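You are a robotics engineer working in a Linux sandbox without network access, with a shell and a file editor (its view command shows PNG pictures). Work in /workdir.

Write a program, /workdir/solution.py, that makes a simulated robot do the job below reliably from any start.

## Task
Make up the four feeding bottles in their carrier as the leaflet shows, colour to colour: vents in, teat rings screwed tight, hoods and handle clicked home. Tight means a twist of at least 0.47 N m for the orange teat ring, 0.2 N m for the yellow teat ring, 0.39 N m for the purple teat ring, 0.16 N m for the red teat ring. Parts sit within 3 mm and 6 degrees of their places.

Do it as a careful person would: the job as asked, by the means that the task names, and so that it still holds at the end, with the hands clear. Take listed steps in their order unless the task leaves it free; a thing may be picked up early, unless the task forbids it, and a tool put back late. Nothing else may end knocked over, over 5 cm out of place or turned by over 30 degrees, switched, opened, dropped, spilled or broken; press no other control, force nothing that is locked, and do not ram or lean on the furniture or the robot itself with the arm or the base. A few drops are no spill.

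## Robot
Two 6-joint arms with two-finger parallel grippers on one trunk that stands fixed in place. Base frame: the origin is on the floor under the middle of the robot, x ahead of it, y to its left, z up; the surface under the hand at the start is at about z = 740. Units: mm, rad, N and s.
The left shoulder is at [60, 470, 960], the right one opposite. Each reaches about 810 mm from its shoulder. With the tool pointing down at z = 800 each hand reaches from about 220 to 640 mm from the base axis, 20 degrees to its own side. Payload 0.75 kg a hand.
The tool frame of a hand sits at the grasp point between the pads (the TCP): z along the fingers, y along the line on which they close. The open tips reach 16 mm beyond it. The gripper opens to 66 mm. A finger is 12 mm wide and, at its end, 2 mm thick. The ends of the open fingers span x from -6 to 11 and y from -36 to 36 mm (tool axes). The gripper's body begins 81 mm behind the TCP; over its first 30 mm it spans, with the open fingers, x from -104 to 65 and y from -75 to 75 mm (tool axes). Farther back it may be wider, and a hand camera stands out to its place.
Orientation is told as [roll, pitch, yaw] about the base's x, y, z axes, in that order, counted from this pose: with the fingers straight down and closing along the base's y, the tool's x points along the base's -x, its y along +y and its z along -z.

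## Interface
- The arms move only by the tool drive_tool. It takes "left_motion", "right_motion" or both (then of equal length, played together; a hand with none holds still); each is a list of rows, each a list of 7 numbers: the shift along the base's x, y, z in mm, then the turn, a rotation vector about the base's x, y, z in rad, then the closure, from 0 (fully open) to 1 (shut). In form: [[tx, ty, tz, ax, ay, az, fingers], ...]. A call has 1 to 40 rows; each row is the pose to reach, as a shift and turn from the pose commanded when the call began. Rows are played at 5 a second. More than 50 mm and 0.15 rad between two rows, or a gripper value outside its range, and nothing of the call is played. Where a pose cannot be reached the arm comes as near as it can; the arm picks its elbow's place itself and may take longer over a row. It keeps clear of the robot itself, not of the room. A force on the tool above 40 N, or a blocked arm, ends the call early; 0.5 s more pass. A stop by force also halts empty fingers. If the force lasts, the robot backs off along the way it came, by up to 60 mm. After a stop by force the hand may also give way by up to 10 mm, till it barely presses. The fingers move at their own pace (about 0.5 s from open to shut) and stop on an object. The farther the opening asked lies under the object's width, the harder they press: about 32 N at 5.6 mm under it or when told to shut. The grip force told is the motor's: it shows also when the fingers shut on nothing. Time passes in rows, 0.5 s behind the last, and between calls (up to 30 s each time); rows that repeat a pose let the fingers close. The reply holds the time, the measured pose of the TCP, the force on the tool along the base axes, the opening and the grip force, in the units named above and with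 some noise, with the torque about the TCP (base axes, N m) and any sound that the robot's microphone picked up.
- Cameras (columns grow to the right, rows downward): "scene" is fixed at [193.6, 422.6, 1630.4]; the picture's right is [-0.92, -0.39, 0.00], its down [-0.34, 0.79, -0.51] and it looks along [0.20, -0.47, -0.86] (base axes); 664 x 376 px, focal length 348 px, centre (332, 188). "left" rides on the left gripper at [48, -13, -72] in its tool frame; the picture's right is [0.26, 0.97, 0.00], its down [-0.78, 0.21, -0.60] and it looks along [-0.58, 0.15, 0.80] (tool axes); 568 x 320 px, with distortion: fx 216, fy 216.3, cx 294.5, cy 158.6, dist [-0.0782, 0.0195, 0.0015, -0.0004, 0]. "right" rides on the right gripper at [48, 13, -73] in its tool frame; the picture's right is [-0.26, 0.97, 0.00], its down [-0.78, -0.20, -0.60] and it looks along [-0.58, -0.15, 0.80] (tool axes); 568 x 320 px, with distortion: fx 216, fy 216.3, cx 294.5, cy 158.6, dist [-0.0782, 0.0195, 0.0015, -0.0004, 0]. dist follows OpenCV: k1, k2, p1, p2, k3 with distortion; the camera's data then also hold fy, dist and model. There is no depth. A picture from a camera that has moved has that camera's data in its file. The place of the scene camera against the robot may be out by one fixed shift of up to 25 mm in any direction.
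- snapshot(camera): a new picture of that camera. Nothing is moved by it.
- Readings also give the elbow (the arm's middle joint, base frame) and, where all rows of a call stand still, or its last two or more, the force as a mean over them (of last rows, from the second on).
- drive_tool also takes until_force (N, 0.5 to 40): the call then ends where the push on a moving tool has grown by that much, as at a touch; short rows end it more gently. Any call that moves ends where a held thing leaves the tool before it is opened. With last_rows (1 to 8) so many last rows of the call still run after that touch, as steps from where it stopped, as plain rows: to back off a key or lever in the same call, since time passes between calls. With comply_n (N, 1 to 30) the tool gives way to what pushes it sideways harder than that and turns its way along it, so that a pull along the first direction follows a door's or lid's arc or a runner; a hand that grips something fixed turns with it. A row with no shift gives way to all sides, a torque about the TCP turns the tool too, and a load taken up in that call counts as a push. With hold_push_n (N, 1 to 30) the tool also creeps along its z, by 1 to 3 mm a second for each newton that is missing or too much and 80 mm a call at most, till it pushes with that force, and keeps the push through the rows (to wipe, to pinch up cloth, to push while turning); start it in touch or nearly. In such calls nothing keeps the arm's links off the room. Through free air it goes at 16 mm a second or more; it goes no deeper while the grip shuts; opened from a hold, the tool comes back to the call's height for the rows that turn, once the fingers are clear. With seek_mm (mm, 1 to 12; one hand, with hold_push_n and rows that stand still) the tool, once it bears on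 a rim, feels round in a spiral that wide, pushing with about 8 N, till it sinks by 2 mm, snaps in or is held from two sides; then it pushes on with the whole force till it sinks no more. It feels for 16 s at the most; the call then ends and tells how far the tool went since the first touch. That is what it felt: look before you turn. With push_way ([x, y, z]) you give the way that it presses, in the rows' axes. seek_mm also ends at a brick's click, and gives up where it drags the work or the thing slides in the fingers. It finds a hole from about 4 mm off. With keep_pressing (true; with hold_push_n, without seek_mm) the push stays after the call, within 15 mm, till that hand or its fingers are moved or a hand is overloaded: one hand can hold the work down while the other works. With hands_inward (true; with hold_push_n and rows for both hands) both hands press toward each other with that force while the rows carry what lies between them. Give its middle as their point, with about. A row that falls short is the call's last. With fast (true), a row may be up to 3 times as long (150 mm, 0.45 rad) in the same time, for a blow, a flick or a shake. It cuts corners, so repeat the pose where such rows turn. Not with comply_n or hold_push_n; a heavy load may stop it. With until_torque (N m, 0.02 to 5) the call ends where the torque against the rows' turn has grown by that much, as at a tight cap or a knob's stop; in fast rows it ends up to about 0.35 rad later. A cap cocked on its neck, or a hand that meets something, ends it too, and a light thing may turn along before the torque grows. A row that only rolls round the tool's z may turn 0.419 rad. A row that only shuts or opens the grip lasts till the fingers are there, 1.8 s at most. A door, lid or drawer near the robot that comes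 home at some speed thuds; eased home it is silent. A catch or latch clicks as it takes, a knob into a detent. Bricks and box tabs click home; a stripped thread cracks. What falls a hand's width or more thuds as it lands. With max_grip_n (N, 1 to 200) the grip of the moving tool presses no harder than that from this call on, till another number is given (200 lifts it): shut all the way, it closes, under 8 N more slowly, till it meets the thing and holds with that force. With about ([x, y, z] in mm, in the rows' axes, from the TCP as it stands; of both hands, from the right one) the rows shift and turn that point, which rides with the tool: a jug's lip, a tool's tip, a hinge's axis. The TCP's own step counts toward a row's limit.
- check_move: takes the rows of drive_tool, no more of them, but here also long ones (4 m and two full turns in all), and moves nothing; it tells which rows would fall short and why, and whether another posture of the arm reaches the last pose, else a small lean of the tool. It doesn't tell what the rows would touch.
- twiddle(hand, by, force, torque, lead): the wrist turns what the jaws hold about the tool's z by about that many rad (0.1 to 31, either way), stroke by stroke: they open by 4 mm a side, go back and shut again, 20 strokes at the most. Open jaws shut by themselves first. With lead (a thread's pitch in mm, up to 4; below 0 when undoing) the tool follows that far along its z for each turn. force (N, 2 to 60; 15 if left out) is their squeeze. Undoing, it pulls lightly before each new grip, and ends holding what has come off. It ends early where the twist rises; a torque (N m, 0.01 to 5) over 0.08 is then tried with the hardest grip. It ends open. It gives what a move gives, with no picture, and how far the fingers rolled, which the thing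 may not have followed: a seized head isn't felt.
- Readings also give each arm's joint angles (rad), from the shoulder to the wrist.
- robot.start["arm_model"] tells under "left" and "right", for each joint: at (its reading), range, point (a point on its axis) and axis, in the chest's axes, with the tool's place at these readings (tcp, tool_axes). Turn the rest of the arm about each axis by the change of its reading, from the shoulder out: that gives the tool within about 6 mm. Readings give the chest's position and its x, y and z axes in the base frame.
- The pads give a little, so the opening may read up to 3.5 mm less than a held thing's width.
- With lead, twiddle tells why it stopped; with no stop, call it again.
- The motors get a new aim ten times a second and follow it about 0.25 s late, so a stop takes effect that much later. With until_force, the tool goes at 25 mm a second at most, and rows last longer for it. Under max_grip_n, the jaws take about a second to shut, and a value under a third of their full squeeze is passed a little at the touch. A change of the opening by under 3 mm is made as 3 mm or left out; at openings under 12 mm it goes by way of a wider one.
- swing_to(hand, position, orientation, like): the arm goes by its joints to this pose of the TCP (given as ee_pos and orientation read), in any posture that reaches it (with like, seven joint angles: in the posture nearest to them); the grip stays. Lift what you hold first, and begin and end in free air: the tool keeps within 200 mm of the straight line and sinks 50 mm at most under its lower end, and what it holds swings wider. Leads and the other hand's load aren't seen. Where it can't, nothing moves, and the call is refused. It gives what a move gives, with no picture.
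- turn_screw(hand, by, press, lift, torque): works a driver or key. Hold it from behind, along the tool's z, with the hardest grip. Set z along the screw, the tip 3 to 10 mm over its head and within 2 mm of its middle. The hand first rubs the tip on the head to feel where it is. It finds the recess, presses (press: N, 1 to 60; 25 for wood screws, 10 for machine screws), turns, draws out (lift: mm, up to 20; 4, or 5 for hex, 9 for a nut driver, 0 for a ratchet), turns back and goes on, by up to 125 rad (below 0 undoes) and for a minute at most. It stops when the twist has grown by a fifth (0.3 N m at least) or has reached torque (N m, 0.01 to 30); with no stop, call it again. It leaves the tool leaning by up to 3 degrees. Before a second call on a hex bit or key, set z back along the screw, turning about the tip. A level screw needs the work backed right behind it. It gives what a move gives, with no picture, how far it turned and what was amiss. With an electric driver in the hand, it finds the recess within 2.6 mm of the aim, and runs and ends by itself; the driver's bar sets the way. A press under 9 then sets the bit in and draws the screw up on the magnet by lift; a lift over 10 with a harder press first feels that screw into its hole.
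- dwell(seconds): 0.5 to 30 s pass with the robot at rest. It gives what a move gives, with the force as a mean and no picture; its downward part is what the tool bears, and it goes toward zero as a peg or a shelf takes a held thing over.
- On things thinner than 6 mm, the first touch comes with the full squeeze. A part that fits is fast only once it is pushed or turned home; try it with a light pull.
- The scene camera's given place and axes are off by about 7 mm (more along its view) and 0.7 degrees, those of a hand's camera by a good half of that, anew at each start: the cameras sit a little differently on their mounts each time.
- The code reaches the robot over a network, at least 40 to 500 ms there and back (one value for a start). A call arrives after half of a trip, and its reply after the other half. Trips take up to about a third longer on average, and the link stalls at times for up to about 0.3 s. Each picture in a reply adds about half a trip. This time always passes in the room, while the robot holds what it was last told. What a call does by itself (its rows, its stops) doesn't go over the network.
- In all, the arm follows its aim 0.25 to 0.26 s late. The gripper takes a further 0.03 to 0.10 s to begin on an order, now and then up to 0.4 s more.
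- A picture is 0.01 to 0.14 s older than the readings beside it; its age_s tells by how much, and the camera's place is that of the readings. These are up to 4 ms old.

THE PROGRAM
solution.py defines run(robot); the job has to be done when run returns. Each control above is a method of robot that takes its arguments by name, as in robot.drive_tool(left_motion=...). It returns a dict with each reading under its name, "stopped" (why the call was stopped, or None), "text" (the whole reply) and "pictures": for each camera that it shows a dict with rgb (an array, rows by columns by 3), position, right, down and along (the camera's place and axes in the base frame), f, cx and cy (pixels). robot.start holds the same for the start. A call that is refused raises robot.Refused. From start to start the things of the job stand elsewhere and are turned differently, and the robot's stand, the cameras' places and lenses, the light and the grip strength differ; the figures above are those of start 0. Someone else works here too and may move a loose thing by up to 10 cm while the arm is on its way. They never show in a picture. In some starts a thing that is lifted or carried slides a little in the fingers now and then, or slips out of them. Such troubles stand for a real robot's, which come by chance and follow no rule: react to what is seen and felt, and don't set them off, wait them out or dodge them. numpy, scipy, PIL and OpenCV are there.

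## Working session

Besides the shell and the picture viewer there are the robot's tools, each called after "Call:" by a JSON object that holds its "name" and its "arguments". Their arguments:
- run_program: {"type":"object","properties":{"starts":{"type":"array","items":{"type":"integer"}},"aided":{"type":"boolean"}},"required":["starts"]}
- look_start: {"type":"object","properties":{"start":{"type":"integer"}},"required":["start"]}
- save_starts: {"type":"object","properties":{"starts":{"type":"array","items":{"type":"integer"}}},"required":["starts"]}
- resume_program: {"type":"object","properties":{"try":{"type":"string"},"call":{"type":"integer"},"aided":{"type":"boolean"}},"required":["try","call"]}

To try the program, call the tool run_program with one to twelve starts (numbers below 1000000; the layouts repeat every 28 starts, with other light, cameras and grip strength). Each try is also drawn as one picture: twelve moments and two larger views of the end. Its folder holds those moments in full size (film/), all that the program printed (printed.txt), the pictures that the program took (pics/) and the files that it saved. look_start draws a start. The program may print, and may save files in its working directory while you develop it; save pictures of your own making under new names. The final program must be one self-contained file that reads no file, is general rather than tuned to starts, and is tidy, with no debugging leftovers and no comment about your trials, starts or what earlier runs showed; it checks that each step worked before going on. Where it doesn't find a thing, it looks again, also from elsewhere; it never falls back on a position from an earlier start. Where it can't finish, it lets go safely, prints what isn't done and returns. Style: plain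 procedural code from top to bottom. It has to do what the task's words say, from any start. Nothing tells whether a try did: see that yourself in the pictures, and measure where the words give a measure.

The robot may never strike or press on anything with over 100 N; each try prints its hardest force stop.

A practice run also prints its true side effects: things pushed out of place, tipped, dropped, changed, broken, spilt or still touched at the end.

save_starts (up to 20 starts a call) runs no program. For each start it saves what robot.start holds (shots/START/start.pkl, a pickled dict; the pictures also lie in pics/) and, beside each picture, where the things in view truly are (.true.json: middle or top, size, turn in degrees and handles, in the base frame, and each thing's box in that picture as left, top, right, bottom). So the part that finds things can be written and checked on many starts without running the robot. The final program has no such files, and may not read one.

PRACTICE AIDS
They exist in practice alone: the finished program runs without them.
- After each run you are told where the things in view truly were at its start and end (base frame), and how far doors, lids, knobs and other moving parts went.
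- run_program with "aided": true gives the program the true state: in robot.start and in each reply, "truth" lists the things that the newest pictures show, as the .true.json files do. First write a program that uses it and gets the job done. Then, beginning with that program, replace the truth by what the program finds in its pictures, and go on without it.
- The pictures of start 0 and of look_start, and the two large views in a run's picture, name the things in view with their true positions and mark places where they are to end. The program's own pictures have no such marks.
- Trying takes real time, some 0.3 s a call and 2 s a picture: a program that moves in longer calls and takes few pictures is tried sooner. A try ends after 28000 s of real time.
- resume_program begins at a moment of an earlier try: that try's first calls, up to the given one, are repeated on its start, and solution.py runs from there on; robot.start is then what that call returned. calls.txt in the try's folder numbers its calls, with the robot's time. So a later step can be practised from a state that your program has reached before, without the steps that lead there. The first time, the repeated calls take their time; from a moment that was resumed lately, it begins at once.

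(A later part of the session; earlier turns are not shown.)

```bash
cd /workdir/dev; cat p9_ring.py p9_z.py
```

```text
# ---------------------------------------------------------------- screwing a ring on

TWISTS = {'orange': 0.47, 'yellow': 0.2, 'purple': 0.39, 'red': 0.16}
ROLL = 2.8
BY_BAND, BY_RING = (0, 0), (2, 0)
THREAD = 9.5


def first_grip(thing, only):
    """Costs that allow nothing but the first of a thing's grips, and that with one hand."""
    shape = grip_poses(thing).shape[:2]
    return lambda hand: np.where((np.arange(shape[0])[:, None] == 0) & (hand == only), np.zeros(shape), np.inf)


def ring_posture(bottle_pose, hold, height, roll):
    """The right arm's posture that has the ring in line with the bottle at a height over its foot; hold is the ring's pose in the hand."""
    T = bottle_pose @ frame(UP * height) @ inverse(hold)
    for _ in range(2):
        q = joints_for('right', T, 1)
        T = bottle_pose @ frame(R=rot_z(-S['right']['sign'] * (roll - q[..., 5]))) @ np.linalg.inv(bottle_pose) @ T
    return joints_for('right', T, 1)


def station(bottle, hold):
    """The left arm's posture that holds the bottle low and where the right hand can turn the ring on it."""
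    x, y, z, turn = (a.ravel() for a in np.meshgrid(np.arange(260, 500, 20), np.arange(-240, 121, 30), TRAY + np.array([25, 55, 100, 150, 190]), np.arange(-0.9, 0.91, 0.3)))
    here = where(bottle)
    azimuth = np.arctan2(y - S['left']['shoulder'][1], x - S['left']['shoulder'][0]) + turn
    righting = swing(here[:3, 2], UP)
    along = righting @ tool('left')[:3, 2]
    poses = frame(np.c_[x, y, z], rot_z(azimuth - np.arctan2(along[1], along[0])) @ righting @ here[:3, :3])
    left, cost = postures('left', (poses @ inverse(bottle['pose']))[:, None])
    right = [ring_posture(poses, hold, height, 0.0) for height in (95, 150)]
    front = apply(inverse(S['desk']), poses[:, :3, 3])[:, 0]
    cost = cost + 0.5 * (strain(right[0]) + strain(right[1])) + (z - TRAY) / 60 + 3 * ramp(front, -70, -150)
    solids = solids_but(bottle, held_by('right'))
    order = np.argsort(cost)[:np.isfinite(cost).sum()]
    for some in (order[k:k + 40] for k in range(0, len(order), 40)):
        gap = clearance('left', left[some, 0], S['left']['opening'], solids, load_balls('left'))
        for roll in np.arange(-2.8, 2.9, 0.7):
            gap = np.minimum(gap, clearance('right', right[0][some] + (0, 0, 0, 0, 0, roll), OPEN, solids))
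        if (gap > 15).any():
            return left[some[gap > 15][0], 0]
    return None


def astray(thing):
    """Whether a held part has slid too far in the fingers, or the bottle has tipped toward the left hand, where the right one would graze it."""
    return thing['on'] in HANDS and (slid(thing) > (9 if thing['kind'] == 'bottle' else 7) or thing['on'] == 'left' and thing['pose'][2, 2] < -0.11)


def ring_height(bottle, hold):
    return (inverse(where(bottle)) @ tool('right') @ hold)[2, 3]


def felt_twist():
    """The torque against tightening, the wrist's own friction included."""
    return -float(read_pose(S['reply'], 'right')[:3, 2] @ S['reply']['right_torque'])


def turn_ring(axis, hold, heights, roll, **options):
    """Rolls the right wrist to an angle, round a fixed axis and from one height on it to another."""
    start = S['right']['q'][5]
    shares = np.linspace(0, 1, 2 + int(abs(roll - start) / 0.14))[1:]
    path = [ring_posture(axis, hold, np.interp(s, (0, 1), heights), start + s * (roll - start)) for s in shares]
    return follow('right', path, free=False, **options)


def land_ring(bottle, ring):
    """Brings the ring down over the bottle's neck. Gives the bottle's pose before they touched."""
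    def over(pose, height):
        return true_tool('right', ring_posture(pose, ring['pose'], height, -ROLL))

    above = over(where(bottle), 150)
    if not travel('right', joints_for('right', shifted(above, -30 * above[:3, 0]), 1)):
        return None
    loosen(bottle, IN_HAND * 0.7)
    loosen(ring, IN_HAND * 0.3)
    look('right')
    look('left')
    move('right', over(where(bottle), 150), over(where(bottle), 126), step=15)
    for aside, direction in ((0, 0), (0, 0), (1.8, 0), (1.8, 2.1), (1.8, 4.2)):
        look('left')
        look('right')
        if not (holding('left') and holding('right')) or astray(bottle) or astray(ring):
            break
        axis = shifted(where(bottle), aside * heading(direction))
        for _ in range(5):
            if norm(twist(tool('right'), over(axis, 124))[:2]) < 1.1:
                break
            move('right', over(axis, 124))
        move('right', over(axis, 109), step=4, free=False)
        if ring_height(bottle, ring['pose']) < 114:
            move('right', over(axis, 101), step=4, free=False)
            if ring_height(bottle, ring['pose']) < 110:
                return axis
        move('right', over(axis, 128), step=8)
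        loosen(bottle, IN_HAND * 0.7)
    move('right', shifted(tool('right'), 20 * UP))
    return None


def release_ring(bottle, ring, axis, hold):
    """Lets go of the ring on the bottle and finds both anew."""
    if not holding('left'):
        return
    height = ring_height(bottle, hold)
    moved = (tool('right') @ hold)[:3, 3] - apply(where(bottle), UP * height)
    put(bottle, 'left', shifted(where(bottle), moved * ramp(norm(moved), 2, 5)), IN_HAND * (1 + norm(moved) / 8))
    lean_on('right', ring_posture(axis, hold, height, S['right']['q'][5]), np.zeros(3), 1)
    set_grip('right', OPEN, max_grip_n=200)
    put(ring, bottle, where(bottle) @ (RING_SEAT if ring['home'] else frame(UP * height)), np.array([0.3, 0.3, 1.5, 1.0, 1.0, 0]))
    look('right')
    look('left')


def start_thread(bottle, ring):
    """Sets the ring on and gives it its first turn; takes it off again if it binds."""
    axis, hold = land_ring(bottle, ring), ring['pose']
    if axis is None:
        return False
    for roll in np.linspace(-ROLL, ROLL, 4)[1:]:
        if not turn_ring(axis, hold, (96, 96), roll, until_torque=0.25):
            turn_ring(axis, hold, (104, 112), -ROLL, until_torque=0.5)
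            move('right', shifted(tool('right'), 35 * UP), step=5, until_force=12)
            if ring_height(bottle, hold) > 120 or not holding('right'):
                return False
            break
        S['frictions'].append(felt_twist())
    ring['turned'] = S['right']['q'][5] + ROLL
    release_ring(bottle, ring, axis, hold)
    return holding('left')


def twist_on(needed, before):
    """Twists the ring on in ever smaller steps, till it has twice taken the needed torque with some to spare, or takes no more.

    Gives the torques between ring and bottle, each the mean of what both hands felt."""
    goal, felt, peak = 1.15 * needed + 0.06, [0.0], S['right']['q'][5]
    while sorted(before + felt)[-2] < goal and S['right']['q'][5] < min(peak + 0.1, ROLL + 0.15):
        step = np.clip((goal - max(before + felt)) / (5 * needed), 0.025, 0.15)
        if not (drive('right', [command('right') + (0, 0, 0, 0, 0, step)] * 3) and holding('left')):
            break
        felt.append((felt_twist() - np.median(S['frictions']) - S['reply']['left_torque'][2] - 0.01) / 2)
        peak = S['right']['q'][5] if felt[-1] == max(felt) else peak
    return felt


def leave_to_right(bottle, ring, hold):
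    """The left hand lets go and leaves the bottle to the right one, which has it by the ring."""
    drive('right', [S['right']['q'] - sag('right', S['right']['q'])] * 2)
    set_grip('left', OPEN)
    put(bottle, 'right', tool('right') @ hold @ inverse(RING_SEAT), IN_HAND * 1.5)
    put(ring, bottle, where(bottle) @ RING_SEAT, standing(0.5))
    bottle.update(grip=BY_RING, height=106, width=47, wide=OPEN, lost=False)
    look('left')


def renew_grip(bottle, ring, hold):
    """The left hand takes the bottle afresh while the right one has it by the ring."""
    height, depth, width = grips_of(bottle)[0, :3]
    leave_to_right(bottle, ring, hold)
    settle('left', shifted(tool('left'), apply(where(bottle), UP * height) - apply(tool('left'), (3, 0, depth))), 1.2)
    set_grip('left', 0)
    put(bottle, 'left', where(bottle), IN_HAND)
    bottle.update(grip=BY_BAND, height=height, width=width)


def tighten(bottle, ring, hold):
    """Gives the torque that the ring has taken. Where the bottle slips too soon, it is gripped afresh."""
    needed, felt = TWISTS[ring['colour']], [0.0]
    drive('right', [command('right')] * 3, max_grip_n=200)
    for attempt in range(4):
        if attempt:
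            renew_grip(bottle, ring, hold)
        felt += twist_on(needed, felt)
        taken = np.mean(sorted(felt)[-2:])
        if not (0.3 < taken < needed + 0.07 and S['right']['q'][5] < ROLL - 0.1 and holding('left')):
            break
    return taken


def run_down(bottle, ring):
    """One more stroke: runs the ring down in a light grip and, once it sits, tightens it in a hard one.

    A ring that resists elsewhere than at the end of its thread has to do so again in another grip."""
    hold, height = inverse(grip_poses(ring)[0, 0]), ring['pose'][2, 3] - 3
    start, end = -1.2 if ring['resisted'] else -ROLL, ROLL - 0.6
    drive('right', [np.r_[command('right')[:5], start]])
    look('right')
    axis = where(bottle)
    settle('right', true_tool('right', ring_posture(axis, hold, height, start)), 1.5)
    hold, taken = hold @ frame(UP * 3), 0.0
    for _ in range(4):
        set_grip('right', 0, max_grip_n=8)
        heights = height - 0.6 * (np.array([S['right']['q'][5], end]) - start)
        if S['right']['opening'] < 42 or turn_ring(axis, hold, heights, end, until_torque=0.07) or not holding('left'):
            break
        taken = tighten(bottle, ring, hold)
        if taken > 0.1 or S['right']['q'][5] > end - 0.2:
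            break
    resists = taken > TWISTS[ring['colour']] + 0.02
    ring['turned'] += S['right']['q'][5] - start
    ring['home'] = resists and (ring['resisted'] or abs(ring['turned'] - THREAD) < 0.9)
    ring['resisted'] = resists
    if S['right']['opening'] > 42 and (not holding('left') or ring['home'] and suits_right_hand(bottle)):
        leave_to_right(bottle, ring, hold)
        move('left', backed(tool('left'), BACK + 20))
        look('left')
    else:
        release_ring(bottle, ring, axis, hold)


def suits_right_hand(bottle):
    seat = where(the('carrier')) @ socket_seat(bottle['colour'])
    return leaving_costs('right', bottle, seat)[BY_RING] + 1 < leaving_costs('left', bottle, seat)[BY_BAND]


def hold_out(bottle, ring):
    """Takes the bottle with the left hand and the ring with the right one, and holds the bottle ready."""
    for part in (ring, bottle):
        if astray(part):
            put_down(part['on'])
    parts = [(bottle, 'left')] + [(ring, 'right')] * (ring['on'] is not bottle)
    if not (all(vented(bottle) and take(part, first_grip(part, hand)) for part, hand in parts) and bottle['on'] == 'left' and vented(bottle)):
        return False
    left = station(bottle, ring['pose'] if ring['on'] == 'right' else inverse(grip_poses(ring)[0, 0]))
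    return left is not None and approach('left', left, left[None]) and holding('left')


def screw_ring(ring):
    bottle = the('bottle', ring['colour'])
    for _ in range(4):
        if not hold_out(bottle, ring):
            return False
        if ring['on'] is bottle:
            if not travel('right', ring_posture(where(bottle), inverse(grip_poses(ring)[0, 0]), 150, -ROLL)):
                continue
        elif not start_thread(bottle, ring):
            continue
        for _ in range(4):
            if holding('left') and not ring['home'] and not astray(bottle):
                run_down(bottle, ring)
        if held_by('right') is None:
            move('right', backed(tool('right'), 75))
            rest('right')
        if ring['home']:
            return True
    return False


# ---------------------------------------------------------------- the job

def seat_bottle(bottle):
    return bring(bottle, the('carrier'), socket_seat(bottle['colour']))


def loose_vents():
    return [t for t in things('vent') if not isinstance(t['on'], dict) and not t['lost']]


def fit_vent(bottle):
    if part_on(bottle, 'vent'):
        return bring(part_on(bottle, 'vent'), bottle, VENT_SEAT)
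    if not search(loose_vents, where(the('tray', 'left'))[:3, 3]):
        return False
    onward = np.minimum(leaving_costs('left', loose_vents()[0], where(bottle) @ VENT_SEAT), 50)
    vent = min(loose_vents(), key=lambda t: np.minimum(grip_costs('left', t, where(t)) + onward, 100).min() + t['misses'])
    vent['misses'] += 3
    return bring(vent, bottle, VENT_SEAT)


def press(thing, height):
    """Presses on a thing's top with the shut fingertips until it snaps in."""
    azimuth, tilt, flip = (a.ravel() for a in np.meshgrid(AZIMUTHS[::2], np.radians(np.arange(0, 61, 10)), (0, 1)))
    R = tool_axes(azimuth, tilt, flip)
    corner = np.where(tilt == 0, 3.4, np.where(flip, -1.6, 8.4))
    tools = frame(UP * height - corner[:, None] * R[..., 0] - 16.3 * R[..., 2], R)
    options = {hand: rate(hand, thing, where(thing), shifted(tools, 4 * UP), 0, 0) for hand in HANDS}
    cost, hand, k = best_grip({hand: cost + 2 * tilt + 0.2 * np.abs(q[:, 0] - S[hand]['q']).sum(1) for hand, (cost, q) in options.items()})
    lines = options[hand][1][k]
    if not (np.isfinite(cost) and approach(hand, lines[2], lines[[0, 3]])):
        return False
    look(hand)
    set_opening(hand, 0)
    settle(hand, shifted(where(thing) @ tools[k], 8 * UP), 1.0)
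    S['snapped'] = False
    thing['home'] = push_home(hand, where(thing) @ tools[k], (10, 18, 24, 29, 33, 36))
    move(hand, shifted(tool(hand), 15 * UP), backed(shifted(tool(hand), 15 * UP), 45))
    set_grip(hand, OPEN)
    loosen(thing, np.array([0.5, 0.5, 2.0, 1.0, 1.0, 0]))
    return hand


def click_on(thing, on, seat, height):
    """Seats a thing that snaps in and presses on it if it has not done so in the grip. If that fails too, it counts as loose."""
    if thing['on'] is not on and not bring(thing, on, seat, True):
        return False
    hand = not thing['home'] and press(thing, height)
    if hand and confirm(thing, seat, hand) and not thing['home']:
        put(thing, None, where(thing), UNSEATED)
    return thing['home']


def click_hood(hood):
    return click_on(hood, the('ring', hood['colour']), HOOD_SEAT, 48)


def click_handle(handle):
    """Where no hand can both take the handle and set it in the right way round, it first stands it in turned."""
    def cost(seat):
        return best_grip({hand: taking[hand] + leaving_costs(hand, handle, where(carrier) @ seat) for hand in HANDS})[0]

    carrier = the('carrier')
    if handle['on'] is None and upright(handle):
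        taking = {hand: grip_costs(hand, handle, where(handle)) for hand in HANDS}
        if cost(HANDLE_SEAT) > 8:
            turned = min((HANDLE_SEAT @ frame(UP, rot_z(a)) for a in AZIMUTHS[3:36:3]), key=cost)
            if cost(turned) < 8 and bring(handle, carrier, turned):
                put(handle, None, where(handle), doubt(handle, 2))
    return click_on(handle, carrier, HANDLE_SEAT, 194)


def far_first(kind, hand):
    carrier = where(the('carrier'))
    return sorted(things(kind), key=lambda t: -norm((carrier @ socket_seat(t['colour']))[:3, 3] - S[hand]['shoulder']))


def open_steps():
    """What is still to do, in the leaflet's order: a description, the step, the thing that it is about, and whether it can begin."""
    bottles, rings, hoods = far_first('bottle', 'left'), far_first('ring', 'left'), far_first('hood', 'right')
    steps = [('is not in its socket', seat_bottle, t, True) for t in bottles if not t['home']]
    steps += [('has no vent', fit_vent, t, t['home'] and not part_on(t, 'ring')) for t in bottles if not vented(t)]
    steps += [('is not screwed tight', screw_ring, t, vented(the('bottle', t['colour']))) for t in rings if not t['home']]
    steps += [('is not clicked home', click_hood, t, the('ring', t['colour'])['home'] and the('bottle', t['colour'])['home'])
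              for t in hoods if not t['home']]
    steps += [('is not clicked home', click_handle, t, True) for t in things('handle') if not t['home']]
    return [('the %s %s' % (thing['name'], words), step, thing, ready) for words, step, thing, ready in steps]


def work():
    """Takes the first open step again and again; one that has failed five times is left out."""
    failures = []
    for _ in range(80):
        steps = [(words, step, thing) for words, step, thing, ready in open_steps() if ready and failures.count(words) < 5]
        if not steps:
            break
        words, step, thing = steps[0]
        if not (all(put_down(hand) for hand in HANDS if held_by(hand) is not thing) and step(thing)):
            failures.append(words)


def run(robot):
    begin(robot)
    if not survey():
        print('Nothing is done. Not found:', ', '.join(missing(set(RESTS))))
        return
    work()
    for hand in HANDS:
        put_down(hand)
        rest(hand)
    for words, *_ in open_steps():
        print('Not done:', words)
```

```bash
cd /workdir/dev; cat p4_find.py
```

```text
# ---------------------------------------------------------------- finding things

# How a thing can come to rest: the tilt of its axis and the height of its foot over the floor.
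RESTS = {'socket': [(0, 0)], 'bottle': [(0, 0), (1.571, 24.8)], 'vent': [(0, 0), (1.39, 5)], 'ring': [(0, 0), (1.85, 23)],
         'hood': [(0, 0), (3.142, 48), (1.65, 22.5)], 'handle': [(0, 0), (1.571, 8)]}
# How unsure the pose of a thing is: held, slid in the fingers, just set on its seat, and not sitting right.
IN_HAND = np.array([2.0, 0.4, 2.0, 0.6, 2.5, 0.6])
SLID = np.array([12.0, 1.0, 12.0, 1.2, 9.0, 1.2])
SEATED = np.array([1.0, 1.0, 2.0, 2.0, 2.0, 3.0])
UNSEATED = np.array([4.0, 4.0, 3.0, 5.0, 5.0, 5.0])


def upright(thing):
    return where(thing)[2, 2] > 0.95


def lies(thing):
    return thing['on'] is None and not upright(thing)


def doubt(thing, xy):
    """How unsure the pose of a loose thing is when its place is known to xy."""
    if thing['kind'] == 'handle' or not upright(thing):
        tilt = 1.5 if upright(thing) else 6.0
        return np.array([xy, xy, tilt / 2, tilt, tilt, min(xy, 15) + 3])
    return standing(xy, xy * 0.6 if thing['kind'] == 'carrier' else 0.0)


def refit(view, thing, pose, sigma):
    """Tries a new pose for a thing, which is kept if the picture bears it out."""
    saved, P, before = save_state(), S['P'].copy(), [dict(t) for t in S['things']]
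    held = thing['on'] in HANDS
    put(thing, thing['on'] if held else None, pose, np.zeros(6))
    loosen(thing, sigma if np.ndim(sigma) else doubt(thing, sigma))
    absorb(view, family(thing))
    share = 0.7 if thing['on'] == OTHER[view['hand']] else 0.55
    if any(t['support'] > share and t['points'] >= (22 if held else 12) for t in family(thing)):
        thing['lost'] = False
        return True
    for t, old in zip(S['things'], before):
        t.update(old)
    S['P'] = P
    set_state(saved, np.zeros(len(P)))
    return False


def refit_held(view, thing):
    """Seeks a thing that has slid or turned in the fingers, also where it was gripped."""
    tries = [(frame(R=rot_y(turn)) @ thing['pose'], SLID) for turn in (0, 0.17, -0.17, 0.35, -0.35, 0.7, -0.7)]
    gripped = inverse(grip_poses(thing)[thing['grip']])
    for pose, sigma in [(thing['pose'], 2 * IN_HAND), *tries[:1], (gripped, SLID), *tries[1:]]:
        if refit(view, thing, tool(thing['on']) @ pose, sigma):
            break


def lay_down(thing):
    """Takes into account that a lying thing touches the table or a tray."""
    T = where(thing)
    balls = lining(thing, T)
    heights = balls[:, 2] - balls[:, 3] - floor_under(balls[:, :3])
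    lowest = heights.argmin()
    J = (lever(balls[lowest, :3] - T[:3, 3]) @ thing_jacobian(thing))[2]
    gain = S['P'] @ J / (J @ S['P'] @ J + 2.5 ** 2 + max(heights[lowest], 0) ** 2)
    set_state(save_state(), -gain * heights[lowest])
    S['P'] -= np.outer(gain, J @ S['P'])


def point_right(view, bottle):
    """A bottle's band looks the same from both ends; the long end is where the picture is pale."""
    poses = where(bottle), where(bottle) @ frame(142.7 * UP, rot_y(np.pi))
    a, b = ((render(view, [(None, bottle['pieces'][0], pose)])[1] >= 0) & (view['open'] > 0) for pose in poses)
    pale = [view['small'][SHADES.index('white')][mask] for mask in (a & ~b, b & ~a)]
    if min(map(len, pale)) > 40 and pale[1].mean() > pale[0].mean() + 0.25:
        put(bottle, None, poses[1], doubt(bottle, 3))


def best_rest(view, blob, kind, colour, shade, anyhow):
    """The pose at which a kind of thing best explains a patch of colour, and how well."""
    pieces = shape(kind, colour)
    tinted = pieces[0]['profile'][np.nonzero(pieces[0]['shades'] == shade)[0][:, None] + (0, 1)].reshape(-1, 2)
    middle = apply(pieces[0]['place'], (0, 0, np.average(tinted[:, 1], weights=tinted[:, 0] + 1)))
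    centre = np.argwhere(blob).mean(0)[::-1] * STRIDE
    reach = 4 + 0.25 * STRIDE * np.ptp(np.argwhere(blob), axis=0).max()
    best = (0.0, None)
    for tilt, height in RESTS[kind][:None if anyhow else 1]:
        for yaw in np.arange(0, 6.28, 0.262) if 0 < tilt < 3 else np.arange(0, 3.14, 0.262) if kind == 'handle' else [0.0]:
            R = rot_z(yaw) @ rot_y(tilt)
            level, uv = floor_under(on_level(view, centre, TRAY + 20)) + height + R[2] @ middle, centre
            for _ in range(3):
                pose = frame(on_level(view, uv, level) - R @ middle, R)
                mask = render(view, [(None, part, pose @ part['place']) for part in pieces])[1] == shade
                if not 0.3 < (mask * view['open']).sum() / blob.sum() < 3:
                    break
                score, shift, share = match_mask(view, mask, shade, reach)
                uv = uv + shift
                if share > 0.6 and score - 0.08 * (tilt > 0) > best[0]:
                    best = (score - 0.08 * (tilt > 0), frame(on_level(view, uv, level) - R @ middle, R))
                if norm(shift) < 5 or score < 0.4:
                    break
    return best


def on_a_tray(view, point):
    if 'trays' not in view:
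        view['trays'] = np.zeros(view['open'].shape, np.uint8)
        green = cv2.morphologyEx(np.uint8(view['small'][SHADES.index('green')] > 0.5), cv2.MORPH_CLOSE, np.ones((5, 5), np.uint8))
        for contour in cv2.findContours(green, cv2.RETR_EXTERNAL, cv2.CHAIN_APPROX_SIMPLE)[0]:
            if cv2.contourArea(contour) > 400:
                cv2.fillConvexPoly(view['trays'], cv2.convexHull(contour), 1)
    return sample(view['trays'].astype(np.float32), pixels(view, point[None]) / STRIDE)[0] > 0.3


def off_the_leaflet(point):
    """The leaflet's drawings look like parts that stand behind it."""
    x, y, _ = apply(inverse(S['desk']), point)
    return x < (175 if abs(y) < 260 else 280)


def wanted_kinds(colour):
    """The kinds of thing of a colour whose place isn't known."""
    counts = {'vent': 4, 'handle': 1} if colour is None else {'bottle': 1, 'ring': 1, 'hood': 1}
    kinds = [kind for kind, n in counts.items() if sum(not t['lost'] for t in things(kind, colour)) < n]
    return kinds + ['socket'] * (colour is not None and all(t['lost'] for t in things('carrier')))


def carrier_pose(sockets):
    """The pose of the carrier that fits at least three of the sockets found."""
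    best = (2, None)
    for colour, a in sockets:
        for other, b in sockets:
            if other != colour:
                d, e = b - a, np.subtract(SOCKETS[other], SOCKETS[colour])
                R = rot_z(np.arctan2(d[1], d[0]) - np.arctan2(e[1], e[0]))
                pose = frame(np.r_[((a + b) / 2)[:2] - R[:2, :2] @ (SOCKETS[colour] + e / 2), TABLE], R)
                best = max(best, (len({c for c, p in sockets if norm(apply(pose, (*SOCKETS[c], 0)) - p) < 14}), pose), key=lambda o: o[0])
    return best[1]


def enter(view, kind, colour, pose):
    """Takes up a thing that was found, as a new one or as the lost one."""
    lost = [t for t in things(kind, colour) if t['lost']]
    if lost:
        thing = min(lost, key=lambda t: norm(where(t)[:3, 3] - pose[:3, 3]))
        if refit(view, thing, pose, 12.0):
            loosen(thing, np.r_[3 * UP, 0, 0, 0])
        return
    thing = add_thing(kind, colour, pose, np.zeros(6))
    if not refit(view, thing, pose, 12.0 if 'desk' in S else 40.0):
        drop_thing(thing)


def find_on_seats(view):
    """A lost part may have fallen onto what it belongs on."""
    for kind, under, seat in (('bottle', 'carrier', None), ('vent', 'bottle', VENT_SEAT), ('ring', 'bottle', shifted(RING_SEAT, 5 * UP)),
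                              ('hood', 'ring', shifted(HOOD_SEAT, 3 * UP))):
        for thing, base in product(things(kind), things(under)):
            free = under == 'carrier' or thing['colour'] in (None, base['colour']) and not (part_on(base, kind) or part_on(base, 'ring'))
            if thing['lost'] and free and upright(base) and not root_of(base)['lost']:
                pose = where(base) @ (socket_seat(thing['colour']) if seat is None else seat)
                if refit(view, thing, pose, np.array([1.5, 1.5, 2.5, 4, 4, 0])):
                    put(thing, base, where(thing), SEATED)


def discover(view):
    """Looks for missing things among the patches of colour that nothing explains."""
    find_on_seats(view)
    if not any(wanted_kinds(colour) for colour in COLOURS + (None,)):
        return
    bodies = bodies_of([t for t in S['things'] if not t['lost']])
    shades = render(view, bodies)[1]
    sockets = []
    for shade, colour in enumerate(COLOURS + (None,)):
        explained = cv2.dilate(np.uint8(shades == shade), np.ones((5, 5), np.uint8))
        count, labels = cv2.connectedComponents(np.uint8(view['small'][shade] * view['open'] > 0.5) * (1 - explained))
        found = []
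        for blob in (labels == k for k in range(1, count) if wanted_kinds(colour)):
            spot = on_level(view, np.argwhere(blob).mean(0)[::-1] * STRIDE, TRAY + 30)
            if blob.sum() >= 14 and 150 < spot[0] < 900 and abs(spot[1]) < 750:
                sight = spot - camera(view)[:3, 3]
                close = norm(sight) < 520 and unit(sight)[2] < -0.42
                fits = [(*best_rest(view, blob, kind, colour, shade, close and ('desk' in S or kind == 'vent')), kind)
                        for kind in wanted_kinds(colour)]
                found.append(max(fits, key=lambda fit: fit[0]))
        for score, pose, kind in sorted((fit for fit in found if fit[0] > 0.45), key=lambda fit: -fit[0]):
            if kind == 'socket':
                sockets.append((colour, pose[:3, 3]))
            elif kind in wanted_kinds(colour):
                foot = apply(pose, (0, 0, 50 * (kind == 'vent')))
                if off_the_leaflet(foot) if 'desk' in S else on_a_tray(view, foot):
                    enter(view, kind, colour, pose)
    pose = carrier_pose(sockets)
    if pose is not None:
        enter(view, 'carrier', None, pose)


def look(hand):
    """Takes a picture with a hand's camera and brings all that it shows up to date."""
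    view = make_view(hand, S['robot'].snapshot(camera=hand)['pictures'][hand])
    for arm in HANDS:
        forget_posture(arm)
    if S[hand]['mounted'] < 2 and view['opening'] > 63:
        S[hand]['mounted'] += calibrate_mount(view)
    for thing in S['things']:
        if thing['on'] is None or thing['on'] in HANDS:
            loosen(thing, 0.03 * doubt(thing, 5) if thing['on'] is None else 0.15 * IN_HAND)
    absorb(view, S['things'])
    for thing in S['things'][:]:
        support = max(t['support'] for t in family(thing))
        if support > 0.5:
            thing['lost'] = False
        elif thing['shown'] and support < 0.3 and thing['on'] is None:
            thing['lost'] = not (refit(view, thing, where(thing), 5.0) or refit(view, thing, where(thing), 35.0))
        doubted = thing['support'] < 0.3 if thing['on'] == hand else thing['on'] == OTHER[hand] and support < 0.5
        if doubted and (thing['shown'] or slid(thing) > 9):
            refit_held(view, thing)
    discover(view)
    for thing in S['things']:
        if lies(thing) and thing['support'] > 0.5:
            lay_down(thing)
            if thing['kind'] == 'bottle':
                point_right(view, thing)
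    return view
```

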